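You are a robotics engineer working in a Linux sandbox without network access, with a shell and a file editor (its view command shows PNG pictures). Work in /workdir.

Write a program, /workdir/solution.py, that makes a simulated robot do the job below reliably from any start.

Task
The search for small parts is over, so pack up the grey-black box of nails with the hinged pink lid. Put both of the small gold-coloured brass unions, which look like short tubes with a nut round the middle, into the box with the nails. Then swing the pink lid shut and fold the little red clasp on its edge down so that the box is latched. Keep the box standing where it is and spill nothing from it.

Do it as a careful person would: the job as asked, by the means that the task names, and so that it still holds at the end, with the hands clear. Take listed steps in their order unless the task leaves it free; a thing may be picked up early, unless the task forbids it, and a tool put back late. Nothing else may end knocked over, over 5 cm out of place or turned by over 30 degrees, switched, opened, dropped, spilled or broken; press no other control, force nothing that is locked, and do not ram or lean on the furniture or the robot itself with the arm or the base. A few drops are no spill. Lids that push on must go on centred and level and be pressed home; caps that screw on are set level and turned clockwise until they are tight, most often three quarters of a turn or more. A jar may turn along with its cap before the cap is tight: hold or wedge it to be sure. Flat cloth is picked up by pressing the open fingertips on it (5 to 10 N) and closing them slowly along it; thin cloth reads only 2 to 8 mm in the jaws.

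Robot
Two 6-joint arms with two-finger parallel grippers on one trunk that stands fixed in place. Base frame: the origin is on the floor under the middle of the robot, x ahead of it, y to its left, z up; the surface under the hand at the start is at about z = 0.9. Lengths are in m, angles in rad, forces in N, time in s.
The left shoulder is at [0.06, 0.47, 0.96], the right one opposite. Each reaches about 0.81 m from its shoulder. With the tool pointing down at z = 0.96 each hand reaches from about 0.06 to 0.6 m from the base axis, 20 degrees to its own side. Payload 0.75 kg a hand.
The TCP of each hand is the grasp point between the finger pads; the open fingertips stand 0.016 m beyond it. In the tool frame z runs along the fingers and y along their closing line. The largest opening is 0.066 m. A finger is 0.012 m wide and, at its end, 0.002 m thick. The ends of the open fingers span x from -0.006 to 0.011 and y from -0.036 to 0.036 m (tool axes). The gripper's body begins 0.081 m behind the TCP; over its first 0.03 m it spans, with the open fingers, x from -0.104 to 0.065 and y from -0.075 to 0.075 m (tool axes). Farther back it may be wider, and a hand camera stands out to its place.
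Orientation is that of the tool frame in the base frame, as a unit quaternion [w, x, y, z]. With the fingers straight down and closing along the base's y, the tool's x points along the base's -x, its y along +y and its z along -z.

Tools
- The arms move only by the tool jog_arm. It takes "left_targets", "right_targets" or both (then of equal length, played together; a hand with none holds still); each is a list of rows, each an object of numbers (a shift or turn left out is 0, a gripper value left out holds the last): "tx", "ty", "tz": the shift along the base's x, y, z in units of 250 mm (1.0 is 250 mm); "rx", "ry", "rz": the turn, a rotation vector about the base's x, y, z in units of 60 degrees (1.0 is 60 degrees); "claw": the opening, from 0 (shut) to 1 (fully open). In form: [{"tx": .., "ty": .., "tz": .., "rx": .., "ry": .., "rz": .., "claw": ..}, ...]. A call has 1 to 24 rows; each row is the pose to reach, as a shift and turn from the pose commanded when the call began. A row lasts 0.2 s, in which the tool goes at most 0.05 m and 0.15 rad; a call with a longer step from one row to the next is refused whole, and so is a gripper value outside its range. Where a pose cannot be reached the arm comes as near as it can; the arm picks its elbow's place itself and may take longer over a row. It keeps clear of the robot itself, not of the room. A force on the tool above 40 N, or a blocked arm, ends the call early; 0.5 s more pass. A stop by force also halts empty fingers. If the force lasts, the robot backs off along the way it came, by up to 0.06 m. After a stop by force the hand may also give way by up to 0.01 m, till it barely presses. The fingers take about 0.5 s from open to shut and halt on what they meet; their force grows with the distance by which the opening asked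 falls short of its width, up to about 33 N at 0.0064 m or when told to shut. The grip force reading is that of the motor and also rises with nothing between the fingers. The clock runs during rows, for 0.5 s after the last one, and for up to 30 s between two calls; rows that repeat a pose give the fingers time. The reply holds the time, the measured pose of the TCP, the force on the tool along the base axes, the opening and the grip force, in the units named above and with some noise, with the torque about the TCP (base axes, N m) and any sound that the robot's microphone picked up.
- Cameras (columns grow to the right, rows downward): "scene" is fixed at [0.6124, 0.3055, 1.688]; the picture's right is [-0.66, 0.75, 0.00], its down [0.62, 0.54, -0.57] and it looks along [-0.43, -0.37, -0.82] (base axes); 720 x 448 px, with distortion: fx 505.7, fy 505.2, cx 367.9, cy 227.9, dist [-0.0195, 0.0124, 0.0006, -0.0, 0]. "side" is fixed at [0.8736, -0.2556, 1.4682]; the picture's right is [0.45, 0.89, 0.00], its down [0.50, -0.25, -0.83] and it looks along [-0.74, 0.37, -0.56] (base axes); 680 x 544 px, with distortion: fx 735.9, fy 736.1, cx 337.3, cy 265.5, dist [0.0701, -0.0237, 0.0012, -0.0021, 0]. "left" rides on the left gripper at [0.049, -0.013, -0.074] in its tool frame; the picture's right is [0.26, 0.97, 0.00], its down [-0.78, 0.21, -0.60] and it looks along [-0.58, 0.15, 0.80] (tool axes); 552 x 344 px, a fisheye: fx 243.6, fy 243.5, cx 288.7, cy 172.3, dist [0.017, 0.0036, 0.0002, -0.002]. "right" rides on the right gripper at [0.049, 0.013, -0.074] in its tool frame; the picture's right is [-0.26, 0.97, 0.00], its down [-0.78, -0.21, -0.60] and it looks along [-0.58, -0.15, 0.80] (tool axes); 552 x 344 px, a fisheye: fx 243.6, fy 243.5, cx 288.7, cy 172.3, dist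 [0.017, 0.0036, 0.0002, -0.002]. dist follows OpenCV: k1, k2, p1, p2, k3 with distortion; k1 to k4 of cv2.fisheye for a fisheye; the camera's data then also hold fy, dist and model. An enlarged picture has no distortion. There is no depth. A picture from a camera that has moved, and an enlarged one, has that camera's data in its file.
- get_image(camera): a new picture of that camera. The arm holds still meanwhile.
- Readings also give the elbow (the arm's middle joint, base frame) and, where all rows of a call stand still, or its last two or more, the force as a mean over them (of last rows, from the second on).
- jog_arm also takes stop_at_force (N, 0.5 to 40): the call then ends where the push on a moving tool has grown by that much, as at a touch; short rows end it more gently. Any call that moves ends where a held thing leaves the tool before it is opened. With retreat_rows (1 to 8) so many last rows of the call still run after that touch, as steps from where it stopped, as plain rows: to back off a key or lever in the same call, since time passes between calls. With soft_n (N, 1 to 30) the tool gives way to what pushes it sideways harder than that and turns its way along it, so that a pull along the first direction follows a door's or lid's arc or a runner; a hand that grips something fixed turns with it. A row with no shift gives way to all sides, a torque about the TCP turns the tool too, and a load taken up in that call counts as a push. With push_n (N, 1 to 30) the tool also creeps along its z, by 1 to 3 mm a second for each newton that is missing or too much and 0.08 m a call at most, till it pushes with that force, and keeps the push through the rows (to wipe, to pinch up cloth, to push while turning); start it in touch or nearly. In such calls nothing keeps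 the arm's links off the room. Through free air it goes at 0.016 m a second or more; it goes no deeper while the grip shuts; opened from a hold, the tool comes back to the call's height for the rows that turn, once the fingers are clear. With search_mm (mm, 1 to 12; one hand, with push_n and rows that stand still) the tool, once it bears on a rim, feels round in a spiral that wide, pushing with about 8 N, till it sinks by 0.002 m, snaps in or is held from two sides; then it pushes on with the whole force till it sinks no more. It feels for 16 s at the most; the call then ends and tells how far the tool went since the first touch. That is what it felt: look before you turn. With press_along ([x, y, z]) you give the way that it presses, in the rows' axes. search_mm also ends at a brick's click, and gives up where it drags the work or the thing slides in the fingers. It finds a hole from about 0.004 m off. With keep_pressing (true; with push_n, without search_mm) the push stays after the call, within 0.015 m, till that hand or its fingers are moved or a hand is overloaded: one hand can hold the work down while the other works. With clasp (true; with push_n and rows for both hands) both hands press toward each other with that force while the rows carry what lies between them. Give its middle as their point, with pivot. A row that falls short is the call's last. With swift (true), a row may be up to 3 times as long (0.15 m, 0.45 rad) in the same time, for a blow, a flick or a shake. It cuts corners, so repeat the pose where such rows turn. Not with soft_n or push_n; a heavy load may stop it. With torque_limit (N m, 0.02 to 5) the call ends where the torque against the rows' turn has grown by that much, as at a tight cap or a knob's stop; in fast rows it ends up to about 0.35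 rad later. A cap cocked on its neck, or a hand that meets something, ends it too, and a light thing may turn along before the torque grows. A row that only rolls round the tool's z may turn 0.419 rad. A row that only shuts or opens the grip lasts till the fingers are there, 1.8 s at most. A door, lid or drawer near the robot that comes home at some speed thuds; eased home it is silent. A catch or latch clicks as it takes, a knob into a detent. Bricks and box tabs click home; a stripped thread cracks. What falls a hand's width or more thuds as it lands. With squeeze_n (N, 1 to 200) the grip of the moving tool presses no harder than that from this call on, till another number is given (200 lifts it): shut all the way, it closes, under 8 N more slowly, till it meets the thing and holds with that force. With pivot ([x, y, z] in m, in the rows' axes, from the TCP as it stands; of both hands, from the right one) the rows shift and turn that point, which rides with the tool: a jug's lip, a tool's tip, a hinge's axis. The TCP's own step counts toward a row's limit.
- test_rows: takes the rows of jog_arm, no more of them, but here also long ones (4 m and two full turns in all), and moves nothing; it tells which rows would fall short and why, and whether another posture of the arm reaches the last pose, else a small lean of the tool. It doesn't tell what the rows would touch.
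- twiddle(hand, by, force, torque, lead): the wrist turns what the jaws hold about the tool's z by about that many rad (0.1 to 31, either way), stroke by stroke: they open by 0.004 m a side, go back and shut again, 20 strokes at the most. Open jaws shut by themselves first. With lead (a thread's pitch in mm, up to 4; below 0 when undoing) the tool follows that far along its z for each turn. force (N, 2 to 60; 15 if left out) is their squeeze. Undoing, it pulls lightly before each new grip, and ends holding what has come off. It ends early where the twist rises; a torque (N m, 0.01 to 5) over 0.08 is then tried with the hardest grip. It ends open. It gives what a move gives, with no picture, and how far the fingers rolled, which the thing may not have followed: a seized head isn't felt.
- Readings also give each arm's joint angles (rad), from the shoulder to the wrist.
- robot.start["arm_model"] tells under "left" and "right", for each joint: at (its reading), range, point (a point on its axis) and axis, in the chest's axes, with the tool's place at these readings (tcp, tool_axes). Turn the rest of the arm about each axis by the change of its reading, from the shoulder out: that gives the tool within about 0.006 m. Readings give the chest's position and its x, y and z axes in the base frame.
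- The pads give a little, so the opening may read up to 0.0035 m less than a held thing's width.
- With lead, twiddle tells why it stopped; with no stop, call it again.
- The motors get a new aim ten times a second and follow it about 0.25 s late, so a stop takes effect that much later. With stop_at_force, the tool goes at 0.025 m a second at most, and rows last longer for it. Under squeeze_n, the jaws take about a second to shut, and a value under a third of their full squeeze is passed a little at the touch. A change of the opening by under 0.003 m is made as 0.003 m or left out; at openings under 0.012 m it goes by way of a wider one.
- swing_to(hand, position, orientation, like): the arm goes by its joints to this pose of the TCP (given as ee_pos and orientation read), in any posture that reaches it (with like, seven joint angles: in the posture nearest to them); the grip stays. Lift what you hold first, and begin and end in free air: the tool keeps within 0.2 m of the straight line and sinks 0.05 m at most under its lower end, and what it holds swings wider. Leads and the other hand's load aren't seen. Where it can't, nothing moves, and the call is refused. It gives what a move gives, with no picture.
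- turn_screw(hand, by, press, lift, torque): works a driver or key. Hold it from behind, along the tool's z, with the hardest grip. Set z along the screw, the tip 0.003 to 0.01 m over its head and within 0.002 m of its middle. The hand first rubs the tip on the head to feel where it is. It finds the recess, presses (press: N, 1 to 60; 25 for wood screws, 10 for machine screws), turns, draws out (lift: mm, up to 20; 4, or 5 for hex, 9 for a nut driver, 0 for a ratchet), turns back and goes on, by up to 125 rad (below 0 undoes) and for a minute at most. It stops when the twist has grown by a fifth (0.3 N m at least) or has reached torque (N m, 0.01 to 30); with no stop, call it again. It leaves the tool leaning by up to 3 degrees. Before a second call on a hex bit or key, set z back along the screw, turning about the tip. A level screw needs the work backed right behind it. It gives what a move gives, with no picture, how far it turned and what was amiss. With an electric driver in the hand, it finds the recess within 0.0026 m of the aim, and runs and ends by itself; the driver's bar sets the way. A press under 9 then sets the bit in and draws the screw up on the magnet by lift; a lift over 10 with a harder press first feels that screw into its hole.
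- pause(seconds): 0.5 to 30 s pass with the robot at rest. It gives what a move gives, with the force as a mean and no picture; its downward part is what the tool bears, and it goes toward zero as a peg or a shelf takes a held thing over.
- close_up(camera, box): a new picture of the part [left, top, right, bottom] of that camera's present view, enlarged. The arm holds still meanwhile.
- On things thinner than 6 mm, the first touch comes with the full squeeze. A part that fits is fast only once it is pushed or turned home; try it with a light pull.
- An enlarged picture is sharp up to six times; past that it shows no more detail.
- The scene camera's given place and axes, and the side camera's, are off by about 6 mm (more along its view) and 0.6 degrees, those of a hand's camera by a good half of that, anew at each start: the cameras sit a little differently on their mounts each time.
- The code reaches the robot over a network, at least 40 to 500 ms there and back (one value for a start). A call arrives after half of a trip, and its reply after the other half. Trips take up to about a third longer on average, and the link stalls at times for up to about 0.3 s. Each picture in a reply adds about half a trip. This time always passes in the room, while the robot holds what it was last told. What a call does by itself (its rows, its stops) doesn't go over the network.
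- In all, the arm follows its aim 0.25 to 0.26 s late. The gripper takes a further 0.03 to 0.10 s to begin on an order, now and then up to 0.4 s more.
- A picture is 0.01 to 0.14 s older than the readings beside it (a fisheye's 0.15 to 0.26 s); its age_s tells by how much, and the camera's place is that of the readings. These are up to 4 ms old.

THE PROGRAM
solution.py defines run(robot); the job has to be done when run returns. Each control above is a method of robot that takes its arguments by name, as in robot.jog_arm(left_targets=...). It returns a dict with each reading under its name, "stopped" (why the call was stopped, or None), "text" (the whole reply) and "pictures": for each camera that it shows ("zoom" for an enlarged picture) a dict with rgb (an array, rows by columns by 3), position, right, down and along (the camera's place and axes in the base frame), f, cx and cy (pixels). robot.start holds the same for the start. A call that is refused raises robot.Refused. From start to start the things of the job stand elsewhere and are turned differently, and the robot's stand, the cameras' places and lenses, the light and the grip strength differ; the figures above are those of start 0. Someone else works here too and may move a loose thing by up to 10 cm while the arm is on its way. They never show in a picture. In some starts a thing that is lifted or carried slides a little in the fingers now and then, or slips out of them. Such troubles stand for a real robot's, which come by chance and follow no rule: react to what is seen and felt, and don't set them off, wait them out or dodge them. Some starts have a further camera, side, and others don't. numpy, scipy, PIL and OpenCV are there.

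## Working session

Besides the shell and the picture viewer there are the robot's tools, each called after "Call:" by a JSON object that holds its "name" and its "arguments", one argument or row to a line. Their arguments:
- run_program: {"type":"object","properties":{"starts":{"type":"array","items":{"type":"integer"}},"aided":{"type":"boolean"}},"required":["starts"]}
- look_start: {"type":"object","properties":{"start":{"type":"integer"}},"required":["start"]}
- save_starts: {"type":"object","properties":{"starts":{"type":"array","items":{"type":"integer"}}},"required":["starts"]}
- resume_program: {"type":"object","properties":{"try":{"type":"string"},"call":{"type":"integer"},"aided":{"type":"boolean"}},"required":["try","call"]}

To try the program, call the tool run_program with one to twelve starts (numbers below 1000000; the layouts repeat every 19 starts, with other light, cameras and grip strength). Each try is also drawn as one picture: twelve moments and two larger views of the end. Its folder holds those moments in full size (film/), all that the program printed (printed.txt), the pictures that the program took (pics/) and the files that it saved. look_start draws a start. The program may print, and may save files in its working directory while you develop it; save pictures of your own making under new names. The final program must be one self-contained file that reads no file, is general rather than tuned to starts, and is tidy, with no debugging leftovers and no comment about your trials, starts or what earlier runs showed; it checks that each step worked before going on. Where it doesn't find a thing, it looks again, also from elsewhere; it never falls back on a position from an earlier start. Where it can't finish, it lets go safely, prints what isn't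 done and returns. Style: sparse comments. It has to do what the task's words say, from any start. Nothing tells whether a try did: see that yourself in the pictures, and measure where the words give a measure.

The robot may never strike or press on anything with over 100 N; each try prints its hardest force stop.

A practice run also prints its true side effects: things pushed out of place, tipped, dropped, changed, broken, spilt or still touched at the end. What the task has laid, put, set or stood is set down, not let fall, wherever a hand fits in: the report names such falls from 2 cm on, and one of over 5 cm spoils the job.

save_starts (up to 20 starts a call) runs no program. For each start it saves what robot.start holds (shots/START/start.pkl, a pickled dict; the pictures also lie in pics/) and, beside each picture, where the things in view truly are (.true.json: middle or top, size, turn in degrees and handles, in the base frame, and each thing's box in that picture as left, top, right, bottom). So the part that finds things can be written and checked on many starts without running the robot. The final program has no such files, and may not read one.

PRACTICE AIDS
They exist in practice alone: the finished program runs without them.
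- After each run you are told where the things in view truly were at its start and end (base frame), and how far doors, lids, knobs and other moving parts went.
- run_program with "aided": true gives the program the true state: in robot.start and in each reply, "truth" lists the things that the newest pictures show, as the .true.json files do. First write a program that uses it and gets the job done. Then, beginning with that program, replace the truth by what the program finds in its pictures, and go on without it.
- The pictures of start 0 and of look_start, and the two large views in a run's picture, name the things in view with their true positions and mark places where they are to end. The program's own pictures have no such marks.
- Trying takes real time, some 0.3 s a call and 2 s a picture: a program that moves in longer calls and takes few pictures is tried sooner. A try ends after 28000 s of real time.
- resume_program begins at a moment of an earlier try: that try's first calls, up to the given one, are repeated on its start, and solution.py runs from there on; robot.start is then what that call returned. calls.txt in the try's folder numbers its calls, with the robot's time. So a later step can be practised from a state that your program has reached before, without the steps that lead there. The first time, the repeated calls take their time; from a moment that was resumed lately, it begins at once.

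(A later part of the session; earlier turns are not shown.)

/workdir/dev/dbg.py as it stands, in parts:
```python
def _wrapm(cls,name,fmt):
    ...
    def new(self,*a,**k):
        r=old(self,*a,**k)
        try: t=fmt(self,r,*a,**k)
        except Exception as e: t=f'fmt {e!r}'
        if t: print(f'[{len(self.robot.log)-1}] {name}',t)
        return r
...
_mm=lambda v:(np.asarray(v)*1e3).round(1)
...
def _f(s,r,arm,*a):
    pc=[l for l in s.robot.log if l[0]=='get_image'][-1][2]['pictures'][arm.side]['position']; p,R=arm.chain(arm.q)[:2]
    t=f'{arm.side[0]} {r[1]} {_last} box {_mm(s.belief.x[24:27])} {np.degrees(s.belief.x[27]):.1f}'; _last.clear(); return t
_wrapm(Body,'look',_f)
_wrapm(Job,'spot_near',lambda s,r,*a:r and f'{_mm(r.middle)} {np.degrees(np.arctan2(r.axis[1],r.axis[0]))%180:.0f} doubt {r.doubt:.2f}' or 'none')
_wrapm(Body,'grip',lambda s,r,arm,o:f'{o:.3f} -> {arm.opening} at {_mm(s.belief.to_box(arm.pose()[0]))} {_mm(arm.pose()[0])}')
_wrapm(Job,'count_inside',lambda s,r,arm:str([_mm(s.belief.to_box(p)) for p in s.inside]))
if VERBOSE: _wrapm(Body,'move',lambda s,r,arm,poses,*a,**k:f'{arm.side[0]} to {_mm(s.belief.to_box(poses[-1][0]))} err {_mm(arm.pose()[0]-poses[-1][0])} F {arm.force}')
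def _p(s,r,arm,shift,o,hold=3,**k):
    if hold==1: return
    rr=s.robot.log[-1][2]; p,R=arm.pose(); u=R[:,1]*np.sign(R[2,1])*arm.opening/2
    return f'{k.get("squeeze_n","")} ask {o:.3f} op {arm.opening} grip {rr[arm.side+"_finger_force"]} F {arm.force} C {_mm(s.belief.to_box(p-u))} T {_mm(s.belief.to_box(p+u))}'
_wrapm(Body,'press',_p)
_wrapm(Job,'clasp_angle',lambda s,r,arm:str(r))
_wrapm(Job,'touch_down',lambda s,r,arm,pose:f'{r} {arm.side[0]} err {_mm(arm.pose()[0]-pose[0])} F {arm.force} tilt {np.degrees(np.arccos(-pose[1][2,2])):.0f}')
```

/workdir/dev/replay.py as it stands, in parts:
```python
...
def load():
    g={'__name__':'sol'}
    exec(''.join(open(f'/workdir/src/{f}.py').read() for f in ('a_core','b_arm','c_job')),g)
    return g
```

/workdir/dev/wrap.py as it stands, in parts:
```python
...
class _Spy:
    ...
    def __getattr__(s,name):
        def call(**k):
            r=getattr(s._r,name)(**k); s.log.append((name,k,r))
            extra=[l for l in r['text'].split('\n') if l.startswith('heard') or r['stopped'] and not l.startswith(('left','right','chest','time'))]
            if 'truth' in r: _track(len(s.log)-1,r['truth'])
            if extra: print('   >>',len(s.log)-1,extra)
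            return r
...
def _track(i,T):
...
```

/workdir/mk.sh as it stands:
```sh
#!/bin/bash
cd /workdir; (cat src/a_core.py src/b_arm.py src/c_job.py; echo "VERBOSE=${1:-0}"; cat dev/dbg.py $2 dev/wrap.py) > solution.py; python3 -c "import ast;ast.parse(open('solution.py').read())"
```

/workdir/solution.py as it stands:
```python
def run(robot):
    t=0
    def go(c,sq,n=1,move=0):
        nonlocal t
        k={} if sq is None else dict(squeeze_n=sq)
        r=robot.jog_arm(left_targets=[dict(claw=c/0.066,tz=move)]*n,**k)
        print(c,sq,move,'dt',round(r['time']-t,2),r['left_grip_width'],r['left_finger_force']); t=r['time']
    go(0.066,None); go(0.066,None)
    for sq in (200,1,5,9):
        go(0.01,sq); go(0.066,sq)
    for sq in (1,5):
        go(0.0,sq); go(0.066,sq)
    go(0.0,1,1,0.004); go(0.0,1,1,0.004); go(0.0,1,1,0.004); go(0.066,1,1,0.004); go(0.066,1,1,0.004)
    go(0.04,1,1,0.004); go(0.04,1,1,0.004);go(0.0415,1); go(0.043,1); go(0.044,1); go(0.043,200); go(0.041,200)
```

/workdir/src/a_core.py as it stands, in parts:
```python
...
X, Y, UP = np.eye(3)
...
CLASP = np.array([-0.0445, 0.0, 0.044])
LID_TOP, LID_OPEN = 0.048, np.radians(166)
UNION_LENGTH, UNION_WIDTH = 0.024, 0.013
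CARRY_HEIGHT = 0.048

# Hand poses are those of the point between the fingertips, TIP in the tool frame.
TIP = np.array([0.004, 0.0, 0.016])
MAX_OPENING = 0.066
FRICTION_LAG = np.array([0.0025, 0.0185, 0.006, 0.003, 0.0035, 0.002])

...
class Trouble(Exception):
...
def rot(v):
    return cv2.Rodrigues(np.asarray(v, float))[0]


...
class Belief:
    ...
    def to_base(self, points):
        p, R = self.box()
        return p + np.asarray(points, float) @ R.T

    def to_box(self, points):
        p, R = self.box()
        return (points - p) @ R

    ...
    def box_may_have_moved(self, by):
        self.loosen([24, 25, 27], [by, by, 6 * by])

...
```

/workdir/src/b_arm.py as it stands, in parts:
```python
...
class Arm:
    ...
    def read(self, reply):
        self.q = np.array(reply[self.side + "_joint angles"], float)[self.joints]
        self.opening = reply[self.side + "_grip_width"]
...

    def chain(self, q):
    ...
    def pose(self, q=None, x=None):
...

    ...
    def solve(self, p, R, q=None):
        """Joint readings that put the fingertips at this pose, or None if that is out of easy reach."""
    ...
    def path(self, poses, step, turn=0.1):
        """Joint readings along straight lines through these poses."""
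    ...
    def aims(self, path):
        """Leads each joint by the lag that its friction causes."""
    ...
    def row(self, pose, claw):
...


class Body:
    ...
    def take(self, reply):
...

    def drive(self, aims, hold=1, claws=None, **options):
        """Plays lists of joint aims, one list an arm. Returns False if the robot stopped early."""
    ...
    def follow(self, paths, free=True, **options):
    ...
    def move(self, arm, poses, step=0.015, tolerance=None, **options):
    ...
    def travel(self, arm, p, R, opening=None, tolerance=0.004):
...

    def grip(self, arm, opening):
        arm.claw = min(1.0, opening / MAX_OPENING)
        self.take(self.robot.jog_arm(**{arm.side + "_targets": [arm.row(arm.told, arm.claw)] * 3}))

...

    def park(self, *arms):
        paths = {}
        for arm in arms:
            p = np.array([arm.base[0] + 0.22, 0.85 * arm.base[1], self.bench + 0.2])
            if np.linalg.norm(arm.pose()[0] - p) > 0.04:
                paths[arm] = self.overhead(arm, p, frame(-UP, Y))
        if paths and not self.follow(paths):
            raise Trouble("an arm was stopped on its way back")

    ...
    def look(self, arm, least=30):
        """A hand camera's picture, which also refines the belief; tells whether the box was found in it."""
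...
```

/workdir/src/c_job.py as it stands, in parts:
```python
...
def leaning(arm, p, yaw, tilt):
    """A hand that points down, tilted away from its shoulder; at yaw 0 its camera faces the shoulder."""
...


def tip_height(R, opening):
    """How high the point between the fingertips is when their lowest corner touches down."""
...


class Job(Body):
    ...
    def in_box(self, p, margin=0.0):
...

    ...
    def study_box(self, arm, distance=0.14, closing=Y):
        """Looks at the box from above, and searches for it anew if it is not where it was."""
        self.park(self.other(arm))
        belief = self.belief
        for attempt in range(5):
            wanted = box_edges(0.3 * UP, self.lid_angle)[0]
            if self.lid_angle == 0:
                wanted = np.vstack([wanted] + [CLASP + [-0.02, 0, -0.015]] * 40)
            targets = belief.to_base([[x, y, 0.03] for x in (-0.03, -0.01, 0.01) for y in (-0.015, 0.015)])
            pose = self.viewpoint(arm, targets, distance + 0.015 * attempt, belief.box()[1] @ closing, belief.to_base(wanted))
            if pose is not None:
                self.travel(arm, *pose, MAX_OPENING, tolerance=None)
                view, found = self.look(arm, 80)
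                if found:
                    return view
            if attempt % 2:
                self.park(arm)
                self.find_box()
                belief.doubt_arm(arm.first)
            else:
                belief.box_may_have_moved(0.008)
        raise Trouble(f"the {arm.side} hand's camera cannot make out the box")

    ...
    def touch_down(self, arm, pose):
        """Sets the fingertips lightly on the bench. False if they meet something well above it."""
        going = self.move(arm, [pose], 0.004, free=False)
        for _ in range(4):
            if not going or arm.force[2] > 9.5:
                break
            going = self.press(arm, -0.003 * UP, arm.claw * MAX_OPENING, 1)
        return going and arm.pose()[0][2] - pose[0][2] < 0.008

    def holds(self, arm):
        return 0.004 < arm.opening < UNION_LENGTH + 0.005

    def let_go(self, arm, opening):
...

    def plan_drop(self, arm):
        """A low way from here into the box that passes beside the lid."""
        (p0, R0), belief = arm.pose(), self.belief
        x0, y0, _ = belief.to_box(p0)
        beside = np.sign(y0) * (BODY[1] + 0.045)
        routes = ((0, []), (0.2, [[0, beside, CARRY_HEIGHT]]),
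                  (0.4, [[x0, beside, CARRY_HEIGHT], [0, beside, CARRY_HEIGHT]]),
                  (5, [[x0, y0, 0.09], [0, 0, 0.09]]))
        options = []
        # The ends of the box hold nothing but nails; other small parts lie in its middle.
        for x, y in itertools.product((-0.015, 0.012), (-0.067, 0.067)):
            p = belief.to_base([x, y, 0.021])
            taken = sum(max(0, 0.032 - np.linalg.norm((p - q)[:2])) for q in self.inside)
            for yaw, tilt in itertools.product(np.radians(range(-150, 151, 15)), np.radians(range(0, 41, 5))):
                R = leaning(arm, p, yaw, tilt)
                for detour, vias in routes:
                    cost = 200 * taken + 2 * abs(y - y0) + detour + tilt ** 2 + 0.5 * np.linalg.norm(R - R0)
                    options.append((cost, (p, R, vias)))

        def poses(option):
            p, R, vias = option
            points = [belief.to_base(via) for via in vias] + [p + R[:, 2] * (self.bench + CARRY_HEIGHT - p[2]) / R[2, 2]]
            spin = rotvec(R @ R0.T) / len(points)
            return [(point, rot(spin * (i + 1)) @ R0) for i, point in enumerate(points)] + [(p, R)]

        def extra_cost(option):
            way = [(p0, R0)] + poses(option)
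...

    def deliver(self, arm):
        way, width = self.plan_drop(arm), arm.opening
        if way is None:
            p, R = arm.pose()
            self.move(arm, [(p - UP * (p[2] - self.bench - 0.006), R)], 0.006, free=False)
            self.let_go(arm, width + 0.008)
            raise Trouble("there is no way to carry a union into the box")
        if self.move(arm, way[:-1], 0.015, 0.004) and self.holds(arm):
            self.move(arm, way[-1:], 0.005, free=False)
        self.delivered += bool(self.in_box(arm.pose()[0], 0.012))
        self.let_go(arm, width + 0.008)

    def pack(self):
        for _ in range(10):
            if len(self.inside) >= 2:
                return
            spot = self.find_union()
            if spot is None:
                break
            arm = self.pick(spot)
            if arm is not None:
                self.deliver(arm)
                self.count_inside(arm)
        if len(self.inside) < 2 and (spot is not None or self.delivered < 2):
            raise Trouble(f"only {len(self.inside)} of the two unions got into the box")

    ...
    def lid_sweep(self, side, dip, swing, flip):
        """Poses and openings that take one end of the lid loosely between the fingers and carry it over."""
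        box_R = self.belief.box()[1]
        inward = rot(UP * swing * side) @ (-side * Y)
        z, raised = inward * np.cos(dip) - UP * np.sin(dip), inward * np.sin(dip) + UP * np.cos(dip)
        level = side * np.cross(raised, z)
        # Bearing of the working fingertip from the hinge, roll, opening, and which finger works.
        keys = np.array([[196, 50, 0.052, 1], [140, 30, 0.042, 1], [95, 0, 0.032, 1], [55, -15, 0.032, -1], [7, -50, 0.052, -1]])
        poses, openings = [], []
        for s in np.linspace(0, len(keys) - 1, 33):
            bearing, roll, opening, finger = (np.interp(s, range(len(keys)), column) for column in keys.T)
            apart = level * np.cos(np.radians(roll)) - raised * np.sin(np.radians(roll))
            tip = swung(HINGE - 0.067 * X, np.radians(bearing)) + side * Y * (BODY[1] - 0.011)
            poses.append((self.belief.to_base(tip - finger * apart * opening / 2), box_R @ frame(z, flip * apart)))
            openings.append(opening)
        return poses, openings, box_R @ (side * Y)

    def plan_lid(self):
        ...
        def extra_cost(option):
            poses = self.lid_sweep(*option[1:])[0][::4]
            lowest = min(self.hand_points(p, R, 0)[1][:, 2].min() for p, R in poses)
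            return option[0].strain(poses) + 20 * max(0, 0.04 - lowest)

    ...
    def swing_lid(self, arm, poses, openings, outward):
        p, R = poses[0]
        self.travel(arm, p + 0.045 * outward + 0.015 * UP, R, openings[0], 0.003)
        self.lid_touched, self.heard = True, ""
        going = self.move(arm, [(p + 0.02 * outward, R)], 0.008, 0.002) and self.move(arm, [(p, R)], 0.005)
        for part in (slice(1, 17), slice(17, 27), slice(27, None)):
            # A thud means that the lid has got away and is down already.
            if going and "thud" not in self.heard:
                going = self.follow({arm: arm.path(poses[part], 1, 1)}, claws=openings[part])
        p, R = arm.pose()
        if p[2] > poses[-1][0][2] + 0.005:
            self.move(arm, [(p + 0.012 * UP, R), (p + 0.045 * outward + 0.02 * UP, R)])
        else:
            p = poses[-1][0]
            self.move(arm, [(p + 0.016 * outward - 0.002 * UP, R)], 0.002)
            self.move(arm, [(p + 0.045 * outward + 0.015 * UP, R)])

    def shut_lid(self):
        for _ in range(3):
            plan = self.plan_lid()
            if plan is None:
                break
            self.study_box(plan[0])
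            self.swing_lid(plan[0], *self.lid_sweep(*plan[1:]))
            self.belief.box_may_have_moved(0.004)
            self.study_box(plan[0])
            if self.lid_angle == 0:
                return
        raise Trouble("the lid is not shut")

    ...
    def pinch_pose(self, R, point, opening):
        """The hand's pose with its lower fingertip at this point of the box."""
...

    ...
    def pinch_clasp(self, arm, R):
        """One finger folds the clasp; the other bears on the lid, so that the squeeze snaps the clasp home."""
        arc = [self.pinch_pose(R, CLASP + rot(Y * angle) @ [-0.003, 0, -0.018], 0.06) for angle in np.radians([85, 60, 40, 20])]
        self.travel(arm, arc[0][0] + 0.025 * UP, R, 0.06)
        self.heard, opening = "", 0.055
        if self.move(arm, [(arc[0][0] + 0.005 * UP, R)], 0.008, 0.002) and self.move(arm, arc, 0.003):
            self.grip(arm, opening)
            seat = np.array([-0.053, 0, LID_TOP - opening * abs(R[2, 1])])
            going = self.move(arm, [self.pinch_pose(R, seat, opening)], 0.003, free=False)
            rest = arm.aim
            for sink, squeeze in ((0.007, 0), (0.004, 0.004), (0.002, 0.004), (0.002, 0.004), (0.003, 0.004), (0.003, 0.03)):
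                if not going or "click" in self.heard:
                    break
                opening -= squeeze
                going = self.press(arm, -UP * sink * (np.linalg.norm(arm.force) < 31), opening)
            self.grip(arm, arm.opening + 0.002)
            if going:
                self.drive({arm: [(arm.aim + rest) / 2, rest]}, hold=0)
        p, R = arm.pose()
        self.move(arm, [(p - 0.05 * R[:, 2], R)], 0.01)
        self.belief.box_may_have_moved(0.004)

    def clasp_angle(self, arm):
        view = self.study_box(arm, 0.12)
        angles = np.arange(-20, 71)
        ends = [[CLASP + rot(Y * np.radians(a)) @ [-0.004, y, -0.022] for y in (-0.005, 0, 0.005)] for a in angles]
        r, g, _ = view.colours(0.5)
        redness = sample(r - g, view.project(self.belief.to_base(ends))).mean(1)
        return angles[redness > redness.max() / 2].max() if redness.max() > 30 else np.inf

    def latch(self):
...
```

Call:
{"name": "run_program", "arguments": {
  "starts": [0],
  "aided": true
}}

```text
start 0: the program ran to its end; ended at 56 s after 26 calls; force stops 0; side effects: none; picture: runs/026_start0/film.png
truly, at the start (base frame, m): brass union middle [0.422, 0.201, 0.906], turned 118.0 degrees; nail box middle [0.359, -0.03, 0.917], turned -90.0 degrees; brass union middle [0.323, -0.183, 0.906], turned 96.0 degrees; nail box lid middle [0.454, -0.03, 0.935], turned to 166.0 degrees (shut 0.0, open 166.0); nail box clasp middle [0.507, -0.03, 0.953], turned to 60.0 degrees (shut 0.0, open 60.0); rusty nail middle [0.339, 0.034, 0.914], turned -65.0 degrees; rusty nail middle [0.343, 0.025, 0.917], turned -128.0 degrees; rusty nail middle [0.328, 0.032, 0.906], turned -88.0 degrees; rusty nail middle [0.359, 0.033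, 0.916], turned 45.0 degrees; rusty nail middle [0.338, 0.03, 0.909], turned -124.0 degrees; rusty nail middle [0.352, 0.029, 0.913], turned 120.0 degrees; rusty nail middle [0.349, 0.029, 0.91], turned 67.0 degrees; rusty nail middle [0.339, 0.03, 0.906], turned 93.0 degrees; rusty nail middle [0.348, 0.027, 0.906], turned -85.0 degrees; rusty nail middle [0.366, 0.027, 0.913], turned -77.0 degrees; rusty nail middle [0.358, 0.029, 0.909], turned -106.0 degrees
truly, at the end (base frame, m): brass union middle [0.422, 0.201, 0.906], turned 118.0 degrees; nail box middle [0.359, -0.03, 0.917], turned -90.0 degrees; brass union middle [0.323, -0.183, 0.906], turned 96.0 degrees; nail box lid middle [0.454, -0.03, 0.935], turned to 166.0 degrees (shut 0.0, open 166.0); nail box clasp middle [0.507, -0.03, 0.953], turned to 60.0 degrees (shut 0.0, open 60.0); rusty nail middle [0.339, 0.034, 0.914], turned -65.0 degrees; rusty nail middle [0.343, 0.025, 0.917], turned -128.0 degrees; rusty nail middle [0.328, 0.032, 0.906], turned -88.0 degrees; rusty nail middle [0.359, 0.033, 0.916], turned 45.0 degrees; rusty nail middle [0.338, 0.03, 0.909], turned -124.0 degrees; rusty nail middle [0.352, 0.029, 0.913], turned 120.0 degrees; rusty nail middle [0.349, 0.029, 0.91], turned 67.0 degrees; rusty nail middle [0.339, 0.03, 0.906], turned 93.0 degrees; rusty nail middle [0.348, 0.027, 0.906], turned -85.0 degrees; rusty nail middle [0.343, -0.096, 0.91], turned -120.0 degrees; rusty nail middle [0.366, 0.027, 0.913], turned -77.0 degrees
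truly, parts that move: nail box lid turns from 0 (shut) to 166 (open) degrees: 166 at the start, 166 to 166 on the way, 166 at the end; nail box clasp turns from 0 (shut) to 60 (open) degrees: 60 at the start, 60 to 60 on the way, 60 at the end
0.066 None 0 dt 0.8 0.0661 0.1
0.066 None 0 dt 0.9 0.0661 0.1
0.01 200 0 dt 1.3 0.0104 0.0
0.066 200 0 dt 1.7 0.0661 0.0
0.01 1 0 dt 4.5 0.0079 0.1
0.066 1 0 dt 1.9 0.0657 0.0
0.01 5 0 dt 4.3 0.0106 0.0
0.066 5 0 dt 1.5 0.0661 0.0
0.01 9 0 dt 4.5 0.0151 0.0
0.066 9 0 dt 1.7 0.0655 0.0
0.0 1 0 dt 4.8 0.0 12.2
0.066 1 0 dt 1.7 0.0659 0.1
0.0 5 0 dt 4.9 0.0 7.8
0.066 5 0 dt 1.7 0.0659 0.0
0.0 1 0.004 dt 4.9 0.0 7.0
0.0 1 0.004 dt 0.9 0.0 7.5
0.0 1 0.004 dt 0.9 0.0 7.4
0.066 1 0.004 dt 1.6 0.0661 0.2
0.066 1 0.004 dt 0.9 0.0661 0.0
0.04 1 0.004 dt 2.5 0.038 0.2
0.04 1 0.004 dt 1.4 0.038 0.0
0.0415 1 0 dt 1.3 0.041 0.0
0.043 1 0 dt 2.0 0.043 0.1
0.044 1 0 dt 0.9 0.043 0.1
0.043 200 0 dt 0.9 0.043 0.1
0.041 200 0 dt 1.4 0.04 0.1
```

```bash
cd /workdir && python3 - <<'E'
s=open('src/b_arm.py').read()
a=s.index("    def grip(self, arm, opening):"); b=s.index("    def park(self, *arms):")
s=s[:a]+'''    def grip(self, arm, opening, squeeze=FULL_SQUEEZE):
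        arm.claw = min(1.0, opening / MAX_OPENING)
        rows = [arm.row(arm.told, arm.claw)] * 3
        self.take(self.robot.jog_arm(**{arm.side + "_targets": rows}, squeeze_n=squeeze))

    def ease(self, arm, aim):
        n = int(np.linalg.norm(arm.chain(aim)[0] - arm.told[0]) / CREEP) + 1
        return self.drive({arm: list(np.linspace(arm.aim, aim, n + 1)[1:])})

    def press(self, arm, depth):
        """Lowers the aim of a hand that already bears on something."""
        p, R = arm.pose(arm.aim)
        aim = arm.solve(p - depth * UP, R, arm.aim)
        return aim is None or self.ease(arm, aim)

'''+s[b:]
open('src/b_arm.py','w').write(s)

s=open('src/a_core.py').read()
s=s.replace("MAX_OPENING = 0.066\n","MAX_OPENING, FULL_SQUEEZE = 0.066, 200\nCREEP = 0.002  # step per row while touching the box; a jolt would shake its contents about\n")
open('src/a_core.py','w').write(s)

s=open('src/c_job.py').read()
s=s.replace("going = self.press(arm, -0.003 * UP, arm.claw * MAX_OPENING, 1)","going = self.press(arm, 0.003)")
# sweep
s=s.replace("for s in np.linspace(0, len(keys) - 1, 33):","for s in np.interp(np.arange(196, 6, -1.5), keys[::-1, 0], np.arange(len(keys))[::-1]):")
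s=s.replace("self.lid_sweep(*option[1:])[0][::4]","self.lid_sweep(*option[1:])[0][::14]")
a=s.index("        going = self.move(arm, [(p + 0.02 * outward, R)], 0.008, 0.002)"); b=s.index("    def shut_lid(self):")
s=s[:a]+'''        going = self.move(arm, [(p + 0.02 * outward, R)], 0.008, 0.002) and self.move(arm, [(p, R)], 0.004)
        for i in range(1, len(poses), 21):
            # A thud means that the lid has got away and is down already.
            if going and "thud" not in self.heard:
                going = self.follow({arm: arm.path(poses[i:i + 21], 1, 1)}, claws=openings[i:i + 21], squeeze_n=8)
        p, R = arm.pose()
        if p[2] > poses[-1][0][2] + 0.005:
            self.move(arm, [(p + 0.012 * UP, R), (p + 0.045 * outward + 0.02 * UP, R)], 0.004)
        else:
            p = poses[-1][0] - 0.004 * UP
            self.move(arm, [(p + 0.007 * outward, R), (p + 0.016 * outward, R)], CREEP / 2)
            self.move(arm, [(p + 0.045 * outward + 0.02 * UP, R)], 0.008)

'''+s[b:]
a=s.index("        arc = [self.pinch_pose(R, CLASP + rot(Y * angle)"); b=s.index("    def clasp_angle(self, arm):")
s=s[:a]+'''        opening, self.heard = 0.056, ""
        points = [CLASP + rot(Y * angle) @ [-0.003, 0, -0.018] for angle in np.radians([85, 60, 45, 33])]
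        points.append([-0.058, 0, LID_TOP - opening * abs(R[2, 1])])
        arc = [self.pinch_pose(R, point, opening) for point in points]
        self.travel(arm, arc[0][0] + 0.025 * UP, R, opening)
        going = (self.move(arm, [(arc[0][0] + 0.005 * UP, R)], 0.008, 0.002)
                 and self.move(arm, arc, CREEP, free=False) and self.press(arm, 0.009))
        for squeeze in (7, 10, 13, 17, 22, 27, 33):
            if going and "click" not in self.heard:
                going = np.linalg.norm(arm.force) > 30 or self.press(arm, 0.002)
                self.grip(arm, 0.04, squeeze)
        self.grip(arm, arm.claw * MAX_OPENING, 1)
        p, R = arm.pose()
        self.ease(arm, arm.aims(arm.path([(p + 0.003 * UP, R)], 1))[-1])
        self.grip(arm, opening)
        self.move(arm, [(p - 0.05 * R[:, 2], R)], 0.008)
        self.belief.box_may_have_moved(0.004)

'''+s[b:]
open('src/c_job.py','w').write(s)

s=open('dev/dbg.py').read()
a=s.index("_wrapm(Body,'grip'"); b=s.index("_wrapm(Job,'count_inside'")
s=s[:a]+'''def _g(s,r,arm,o,sq=200):
    rr=s.robot.log[-1][2]; p,R=arm.pose(); u=R[:,1]*np.sign(R[2,1])*arm.opening/2
    if s.lid_angle==0: return f'{sq} op {arm.opening} grip {rr[arm.side+"_finger_force"]} Fz {arm.force[2]} C {_mm(s.belief.to_box(p-u))} T {_mm(s.belief.to_box(p+u))}'
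    return f'{o:.3f} -> {arm.opening} at {_mm(s.belief.to_box(arm.pose()[0]))}'
_wrapm(Body,'grip',_g)
'''+s[b:]
a=s.index("def _p(s,r,arm,shift"); b=s.index("_wrapm(Job,'clasp_angle'")
s=s[:a]+s[b:]
open('dev/dbg.py','w').write(s)
E
cat > dev/x_st.py <<'E'
STATE='/workdir/runs/017_start18/state_shut_lid_63.pkl'
def stage(job):
    job.shut_lid(); job.latch()
E
./mk.sh 0 dev/x_st.py
```

```text
(no output)
```

Call:
{"name": "resume_program", "arguments": {
  "try": "017_start18",
  "call": 63,
  "aided": true
}}

```text
start 18: the program ran to its end; ended at 276 s after 42 calls; force stops 0; side effects: nail tipped; picture: runs/027_start18/film.png
truly, at the start (base frame, m): brass union middle [0.543, 0.136, 0.906], turned 24.0 degrees; nail box middle [0.409, -0.08, 0.917], turned -90.0 degrees; brass union middle [0.441, -0.314, 0.906], turned -34.0 degrees; nail box lid middle [0.504, -0.08, 0.935], turned to 166.0 degrees (shut 0.0, open 166.0); nail box clasp middle [0.557, -0.08, 0.953], turned to 60.0 degrees (shut 0.0, open 60.0); rusty nail middle [0.382, -0.143, 0.906], turned -87.0 degrees; rusty nail middle [0.393, -0.146, 0.91], turned -120.0 degrees; rusty nail middle [0.391, -0.144, 0.906], turned 91.0 degrees; rusty nail middle [0.387, -0.129, 0.91], turned -128.0 degrees; rusty nail middle [0.407, -0.145, 0.913], turned 116.0 degrees; rusty nail middle [0.389, -0.016, 0.914], turned -65.0 degrees; rusty nail middle [0.393, -0.025, 0.917], turned -128.0 degrees; rusty nail middle [0.405, -0.136, 0.909], turned 67.0 degrees; rusty nail middle [0.378, -0.018, 0.906], turned -88.0 degrees; rusty nail middle [0.397, -0.136, 0.906], turned -82.0 degrees; rusty nail middle [0.414, -0.142, 0.913], turned -69.0 degrees
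truly, at the end (base frame, m): brass union middle [0.403, -0.002, 0.92], turned 9.0 degrees; nail box middle [0.413, -0.074, 0.917], turned -89.0 degrees; brass union middle [0.444, -0.146, 0.916], turned -48.0 degrees; nail box lid middle [0.414, -0.074, 0.946], turned to -0.0 degrees (shut 0.0, open 166.0); nail box clasp middle [0.366, -0.075, 0.933], turned to -0.0 degrees (shut 0.0, open 60.0); rusty nail middle [0.398, -0.078, 0.912], turned 103.0 degrees; rusty nail middle [0.41, -0.066, 0.914], turned -109.0 degrees; rusty nail middle [0.409, -0.077, 0.912], turned -78.0 degrees; rusty nail middle [0.395, -0.072, 0.909], turned 75.0 degrees; rusty nail middle [0.384, -0.078, 0.906], turned 90.0 degrees; rusty nail middle [0.404, -0.077, 0.909], turned -100.0 degrees; rusty nail middle [0.392, -0.074, 0.906], turned -83.0 degrees; rusty nail middle [0.4, -0.08, 0.907], turned 85.0 degrees; rusty nail middle [0.419, -0.067, 0.912], turned 118.0 degrees; rusty nail middle [0.4, -0.018, 0.92], turned -126.0 degrees; blue plastic disc middle [0.421, -0.055, 0.913], turned -76.0 degrees
truly, parts that move: nail box lid turns from 0 (shut) to 166 (open) degrees: 166 at the start, -0 to 166 on the way, -0 at the end; nail box clasp turns from 0 (shut) to 60 (open) degrees: 60 at the start, -0 to 60 on the way, -0 at the end; vice jaw slides from 0 (shut) to 80 (open) mm: 0 at the start, 0 to 0 on the way, 0 at the end; vice screw bar turns from 0 (shut) to 200 (open) degrees: 0 at the start, 0 to 0 on the way, 0 at the end
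   T 64 lid 166.0; clasp 60.0
[67] look r True [(67, 68, 0.1), (139, 148, 0.9)] box [407.  -82.  900.2] 0.1
   T 72 nion [-1,1,0];  box [1,1,0]; nion [2,2,0]; lid 142.9; ROLL [3, 2]
   T 73 nion [0,2,-1];  box [-1,1,0]; nion [0,1,0]; lid 115.2; ROLL [4, 2]
   T 74 nion [0,-1,0]; lid 87.8; ROLL [6]
   T 75 nion [2,0,0]; lid 74.3; ROLL [6, 2]
   T 76 lid 46.2; ROLL [4]
   T 77 nion [0,1,0];  box [0,1,0]; nion [0,1,0]; lid 14.2; ROLL [2]
   T 78 nion [1,0,0]; lid -0.0
   >> 78 ['heard: thud']
   T 81 disc [0,6,-6]; ROLL [5, 2, 2]
[83] look r True [(68, 68, 0.1), (129, 138, 2.6)] box [405.1 -78.8 900.3] 0.9
[86] look r True [(65, 68, 0.1), (129, 136, 0.2)] box [405.1 -78.8 900.4] 0.9
[86] clasp_angle 70
   T 90 nion [1,0,0];  box [1,1,0]; nion [0,1,0]; clasp 22.1
   T 91 nion [1,2,0];  box [1,1,0]; nion [2,1,0]; clasp 21.2
   T 92 nion [1,0,0]
   T 93 nion [0,0,-1]; clasp 7.7
[93] grip 7 op 0.0491 grip 6.1 Fz 16.3 C [-48.1   0.9  26.5] T [-4.8  0.9 49.6]
   T 95 clasp 6.4
[95] grip 10 op 0.0486 grip 8.6 Fz 19.7 C [-47.6   1.1  26.2] T [-4.8  1.1 49.2]
   T 97  box [0,1,0]; clasp -0.0
   >> 97 ['heard: click']
[97] grip 13 op 0.046 grip 11.5 Fz 19.0 C [-45.3   1.   27.4] T [-4.9  0.8 49.3]
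[98] grip 1 op 0.0468 grip 3.7 Fz 19.2 C [-46.4   1.6  27.2] T [-5.3  1.5 49.5]
   T 99 nion [1,0,0];  box [1,-1,0]; nion [12,-2,-6]; ROLL [6, 3, 2]
   T 100 nion [2,0,0];  box [2,1,0]; nion [2,1,0]; ROLL [16, 2, 2]
[101] grip 200 op 0.0562 grip 0.1 Fz -7.7 C [-51.2   1.6  29.2] T [-1.6  1.3 55.6]
   T 103 disc [6,3,0]
[105] look r True [(65, 68, 0.0), (125, 133, 4.9)] box [409.1 -75.9 900.5] 1.0
[105] clasp_angle 1
```

```bash
cd /workdir && tail -2 runs/025_start18/calls.txt; cat > dev/x_st.py <<'E'
STATE='/workdir/runs/017_start18/state_shut_lid_63.pkl'
def stage(job):
    for i in range(4): job.robot.pause(seconds=30)
E
./mk.sh 0 dev/x_st.py
```

```text
89 193.5 s get_image
90 194.3 s close_up
```

Call:
{"name": "resume_program", "arguments": {
  "try": "025_start18",
  "call": 90,
  "aided": true
}}

```text
start 18: the program ran to its end; ended at 319 s after 4 calls; force stops 0; side effects: nail box lid is still touched; picture: runs/028_start18/film.png
truly, at the start (base frame, m): brass union middle [0.543, 0.136, 0.906], turned 24.0 degrees; nail box middle [0.409, -0.08, 0.917], turned -90.0 degrees; brass union middle [0.441, -0.314, 0.906], turned -34.0 degrees; nail box lid middle [0.504, -0.08, 0.935], turned to 166.0 degrees (shut 0.0, open 166.0); nail box clasp middle [0.557, -0.08, 0.953], turned to 60.0 degrees (shut 0.0, open 60.0); rusty nail middle [0.382, -0.143, 0.906], turned -87.0 degrees; rusty nail middle [0.393, -0.146, 0.91], turned -120.0 degrees; rusty nail middle [0.391, -0.144, 0.906], turned 91.0 degrees; rusty nail middle [0.387, -0.129, 0.91], turned -128.0 degrees; rusty nail middle [0.407, -0.145, 0.913], turned 116.0 degrees; rusty nail middle [0.389, -0.016, 0.914], turned -65.0 degrees; rusty nail middle [0.393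, -0.025, 0.917], turned -128.0 degrees; rusty nail middle [0.405, -0.136, 0.909], turned 67.0 degrees; rusty nail middle [0.378, -0.018, 0.906], turned -88.0 degrees; rusty nail middle [0.397, -0.136, 0.906], turned -82.0 degrees; rusty nail middle [0.414, -0.142, 0.913], turned -69.0 degrees
truly, at the end (base frame, m): brass union middle [0.397, -0.006, 0.921], turned 8.0 degrees; nail box middle [0.408, -0.078, 0.917], turned -89.0 degrees; brass union middle [0.439, -0.15, 0.917], turned -41.0 degrees; nail box lid middle [0.494, -0.077, 0.964], turned to 129.2 degrees (shut 0.0, open 166.0); nail box clasp middle [0.526, -0.077, 1.01], turned to 60.0 degrees (shut 0.0, open 60.0); rusty nail middle [0.434, -0.144, 0.912], turned -126.0 degrees; rusty nail middle [0.442, -0.143, 0.906], turned -88.0 degrees; rusty nail middle [0.432, -0.139, 0.91], turned -111.0 degrees; rusty nail middle [0.425, -0.144, 0.912], turned 98.0 degrees; rusty nail middle [0.43, -0.131, 0.912], turned 74.0 degrees; rusty nail middle [0.433, -0.134, 0.906], turned 88.0 degrees; rusty nail middle [0.428, -0.137, 0.909], turned 62.0 degrees; rusty nail middle [0.414, -0.14, 0.912], turned -68.0 degrees; rusty nail middle [0.421, -0.133, 0.906], turned -89.0 degrees; rusty nail middle [0.407, -0.144, 0.912], turned 115.0 degrees; rusty nail middle [0.411, -0.139, 0.909], turned -105.0 degrees
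truly, parts that move: nail box lid turns from 0 (shut) to 166 (open) degrees: 166 at the start, 129.2 to 166 on the way, 129.2 at the end; nail box clasp turns from 0 (shut) to 60 (open) degrees: 60 at the start, 60 to 60 on the way, 60 at the end; vice jaw slides from 0 (shut) to 80 (open) mm: 0 at the start, 0 to 0 on the way, 0 at the end; vice screw bar turns from 0 (shut) to 200 (open) degrees: 0 at the start, 0 to 0 on the way, 0 at the end
   T 64 lid 131.9; clasp 60.0
   T 65 nion [-1,1,0]; nion [2,-1,0]; lid 130.3; ROLL [9, 5, 3, 3, 3, 2]
   T 66 nion [9,-1,-5]; lid 129.6; ROLL [23, 10, 6, 6, 5]
   T 67  box [-1,0,0]; lid 129.2; ROLL [3, 3]
```

```bash
cd /workdir && cat > dev/nails.py <<'E'
import pickle,sys,numpy as np
T0=pickle.load(open('runs/018_start1/things.pkl','rb'))
ref=[(np.array(c)-[0.359,-0.03,0.9],t['yaw'],t['tilt']) for (n,c),t in T0.items() if n=='rusty nail']
def show(run,calls):
    L=pickle.load(open(f'runs/{run}/log.pkl','rb'))
    for i in calls:
        T=L[i][2].get('truth')
        if not T: continue
        b=[t for t in T if t['name']=='nail box'][0]; a=np.radians(b['yaw']+90); R=np.array([[np.cos(a),-np.sin(a),0],[np.sin(a),np.cos(a),0],[0,0,1]])
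        out=[]
        for t in T:
            if t['name']=='rusty nail' or 'disc' in t['name']:
                p=(np.array(t['centre'])-[*b['centre'][:2],0.9])@R
                r=min(ref,key=lambda r:np.linalg.norm(r[0]-p)+3e-4*abs((r[1]-t['yaw']+180)%360-180))
                ok=np.linalg.norm(r[0]-p)+3e-4*abs((r[1]-t['yaw']+180)%360-180)<0.012 and 'disc' not in t['name']
                out.append(f"{'D' if 'disc' in t['name'] else ''}{(p*1e3).round().astype(int).tolist()} {r[2] if ok else '?'}->{t['tilt']}".replace(', ',','))
        print(i,' '.join(out))
show(sys.argv[1],[int(a) for a in sys.argv[2:]])
E
python3 dev/nails.py 027_start18 66 82 105; python3 dev/nails.py 020_start18 66 79 99
```

```text
66 [-16,-3,13] 6->6 D[7,16,19] ?->15 [0,6,15] 18->18 [-4,-3,12] 4->4 [8,6,14] 13->13 [-19,3,10] 12->13 [-14,-5,9] 8->8 [-8,-2,9] 3->3 [21,-2,16] 12->14 [-21,-49,10] 88->88 [-29,-3,6] ?->2
82 [-16,-3,12] 6->7 [-3,9,14] 18->78 [-4,-3,12] 4->4 [-19,3,9] 12->15 [-14,-5,8] 8->10 [-21,-49,10] 88->88 [-9,-2,9] 3->2 [6,8,12] 13->18 [-29,-3,6] ?->2 D[7,19,13] ?->19 [3,-4,9] 4->18
105 [-15,-4,12] 6->9 [-3,8,14] 18->76 [-4,-3,12] 4->4 [-18,2,9] 12->24 [-29,-3,6] ?->2 [-9,-3,9] 3->4 [-21,0,6] ?->2 [-13,-6,7] 8->30 [6,7,12] 13->22 [-12,56,20] 4->49 D[8,19,13] ?->19
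66 [-16,-3,13] 6->6 D[7,16,19] ?->15 [0,6,15] 18->18 [-4,-3,12] 4->4 [8,6,14] 13->13 [-19,3,10] 12->13 [-14,-5,9] 8->8 [21,-2,16] 12->14 [-8,-2,9] 3->3 [-21,-49,10] 88->88 [-29,-3,6] ?->2
79 [-16,-3,13] 6->6 [-3,8,15] 18->73 [-5,-3,12] 4->4 D[4,19,16] ?->18 [-19,3,9] 12->14 [6,7,14] 13->14 [-14,-5,9] 8->9 [-21,-49,10] 88->88 [-9,-2,9] 3->3 [21,0,15] 12->18 [-29,-3,6] ?->2
99 [-15,-4,11] 6->19 [-11,-2,11] 4->30 [-17,2,8] 12->28 [-29,-4,6] ?->2 [-12,56,20] 4->51 [4,7,12] 13->34 [-20,0,6] ?->2 [-10,-3,7] 3->86 [-14,-6,6] 8->45 [-4,11,8] ?->93 [3,-5,9] 4->19
```

```bash
cd /workdir && python3 - <<'E'
s=open('src/c_job.py').read()
# drop places and height
s=s.replace("""        for x, y in itertools.product((-0.015, 0.012), (-0.067, 0.067)):
            p = belief.to_base([x, y, 0.021])
            taken = sum(max(0, 0.032 - np.linalg.norm((p - q)[:2])) for q in self.inside)
""","""        for x, y in itertools.product((-0.02, -0.014, 0.012), (-0.074, -0.067, 0.067, 0.074)):
            p = belief.to_base([x, y, RELEASE_HEIGHT])
            taken = sum(max(0, 0.032 - np.linalg.norm((p - q)[:2])) for q in self.inside)
""")
s=s.replace("""                R = leaning(arm, p, yaw, tilt)
                for detour, vias in routes:
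                    cost = 200 * taken + 2 * abs(y - y0) + detour + tilt ** 2 + 0.5 * np.linalg.norm(R - R0)
                    options.append((cost, (p, R, vias)))
""","""                R = leaning(arm, p, yaw, tilt)
                cost = 200 * taken + 2 * abs(y - y0) + 40 * (x - abs(y)) + tilt ** 2 + 0.5 * np.linalg.norm(R - R0)
                options += [(cost + detour, (p + UP * tip_height(R, arm.opening), R, vias)) for detour, vias in routes]
""")
a=s.index("    def deliver(self, arm):"); b=s.index("    def pack(self):")
s=s[:a]+'''    def deliver(self, arm):
        belief, width = self.belief, arm.opening
        for checked in (False, True):
            way = self.plan_drop(arm)
            if way is None:
                raise Trouble("there is no way to carry a union into the box")
            place, R = belief.to_box(way[-1][0]), way[-1][1]
            if not (self.move(arm, way[:-1], 0.015, 0.004) and self.holds(arm)):
                break
            if self.look(arm)[1] or checked:
                self.move(arm, [(belief.to_base(place), R)], 0.004, free=False)
                break
            self.study_box(arm)
        self.delivered += bool(self.in_box(arm.pose()[0], 0.012))
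        self.let_go(arm, width + 0.006)

'''+s[b:]
s=s.replace("self.travel(arm, *pose, MAX_OPENING, tolerance=None)\n                view, found","self.travel(arm, *pose, None if self.holds(arm) else MAX_OPENING, tolerance=None)\n                view, found")
s=s.replace("        return 0.004 < arm.opening < UNION_LENGTH + 0.005","        return arm.claw == 0 and 0.004 < arm.opening < UNION_LENGTH + 0.005")
s=s.replace("np.arange(196, 6, -1.5)","np.arange(196, 6, -SWEEP)").replace("[0][::14]","[0][::int(21 / SWEEP)]")
open('src/c_job.py','w').write(s)
s=open('src/a_core.py').read()
s=s.replace("CARRY_HEIGHT = 0.048\n","CARRY_HEIGHT, RELEASE_HEIGHT = 0.048, 0.022\nSWEEP = 1.5\n")
open('src/a_core.py','w').write(s)

s=open('dev/dbg.py').read()
s=s.replace("if t: print(","if t and (VERBOSE>=0 or name in QUIET): print(")
s="QUIET=('count_inside','clasp_angle')\n"+s
s=s.replace("_last.clear(); return t","_last.clear()\n    if VERBOSE<0 and not r[1] and (a or arm.claw==0): print('   LOOK FAILED',t)\n    return t")
open('dev/dbg.py','w').write(s)
s=open('dev/wrap.py').read()
s=s.replace("if 'truth' in r: _track(len(s.log)-1,r['truth'])","if 'truth' in r: (_track if VERBOSE>=0 else _nails)(len(s.log)-1,r['truth'])")
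s+='''
_T0=_pk.load(open('/workdir/runs/018_start1/things.pkl','rb'))
_ref=[[np.array(c)-[0.359,-0.03,0.9],t['yaw'],t['tilt'],t['tilt'],(np.array(c)-[0.359,-0.03,0.9])] for (n,c),t in _T0.items() if n=='rusty nail']
def _nails(i,T):
    b=[t for t in T if t['name']=='nail box']
    if not b: return
    b=b[0]; R=rot(UP*np.radians(b['yaw']+90)); out=[]
    for t in T:
        if t['name']!='rusty nail': continue
        p=(np.array(t['centre'])-[*b['centre'][:2],0.9])@R; yaw=t['yaw']-b['yaw']-90
        d=lambda r:np.linalg.norm(r[0]-p)+3e-4*abs((r[1]-yaw+180)%360-180)
        r=min(_ref,key=d)
        if d(r)>0.009: continue
        r[0],r[1]=p,yaw
        if abs(t['tilt']-r[3])>20: out.append(f"{(r[4]*1e3).round().astype(int).tolist()} {r[2]}->{t['tilt']}".replace(', ',',')); r[3]=t['tilt']
    if out: print('   N',i,' '.join(out))
'''
open('dev/wrap.py','w').write(s)
E
cat > dev/x_fast.py <<'E'
SWEEP=5.9
CREEP=0.003
E
./mk.sh -1 dev/x_fast.py
```

```text
(no output)
```

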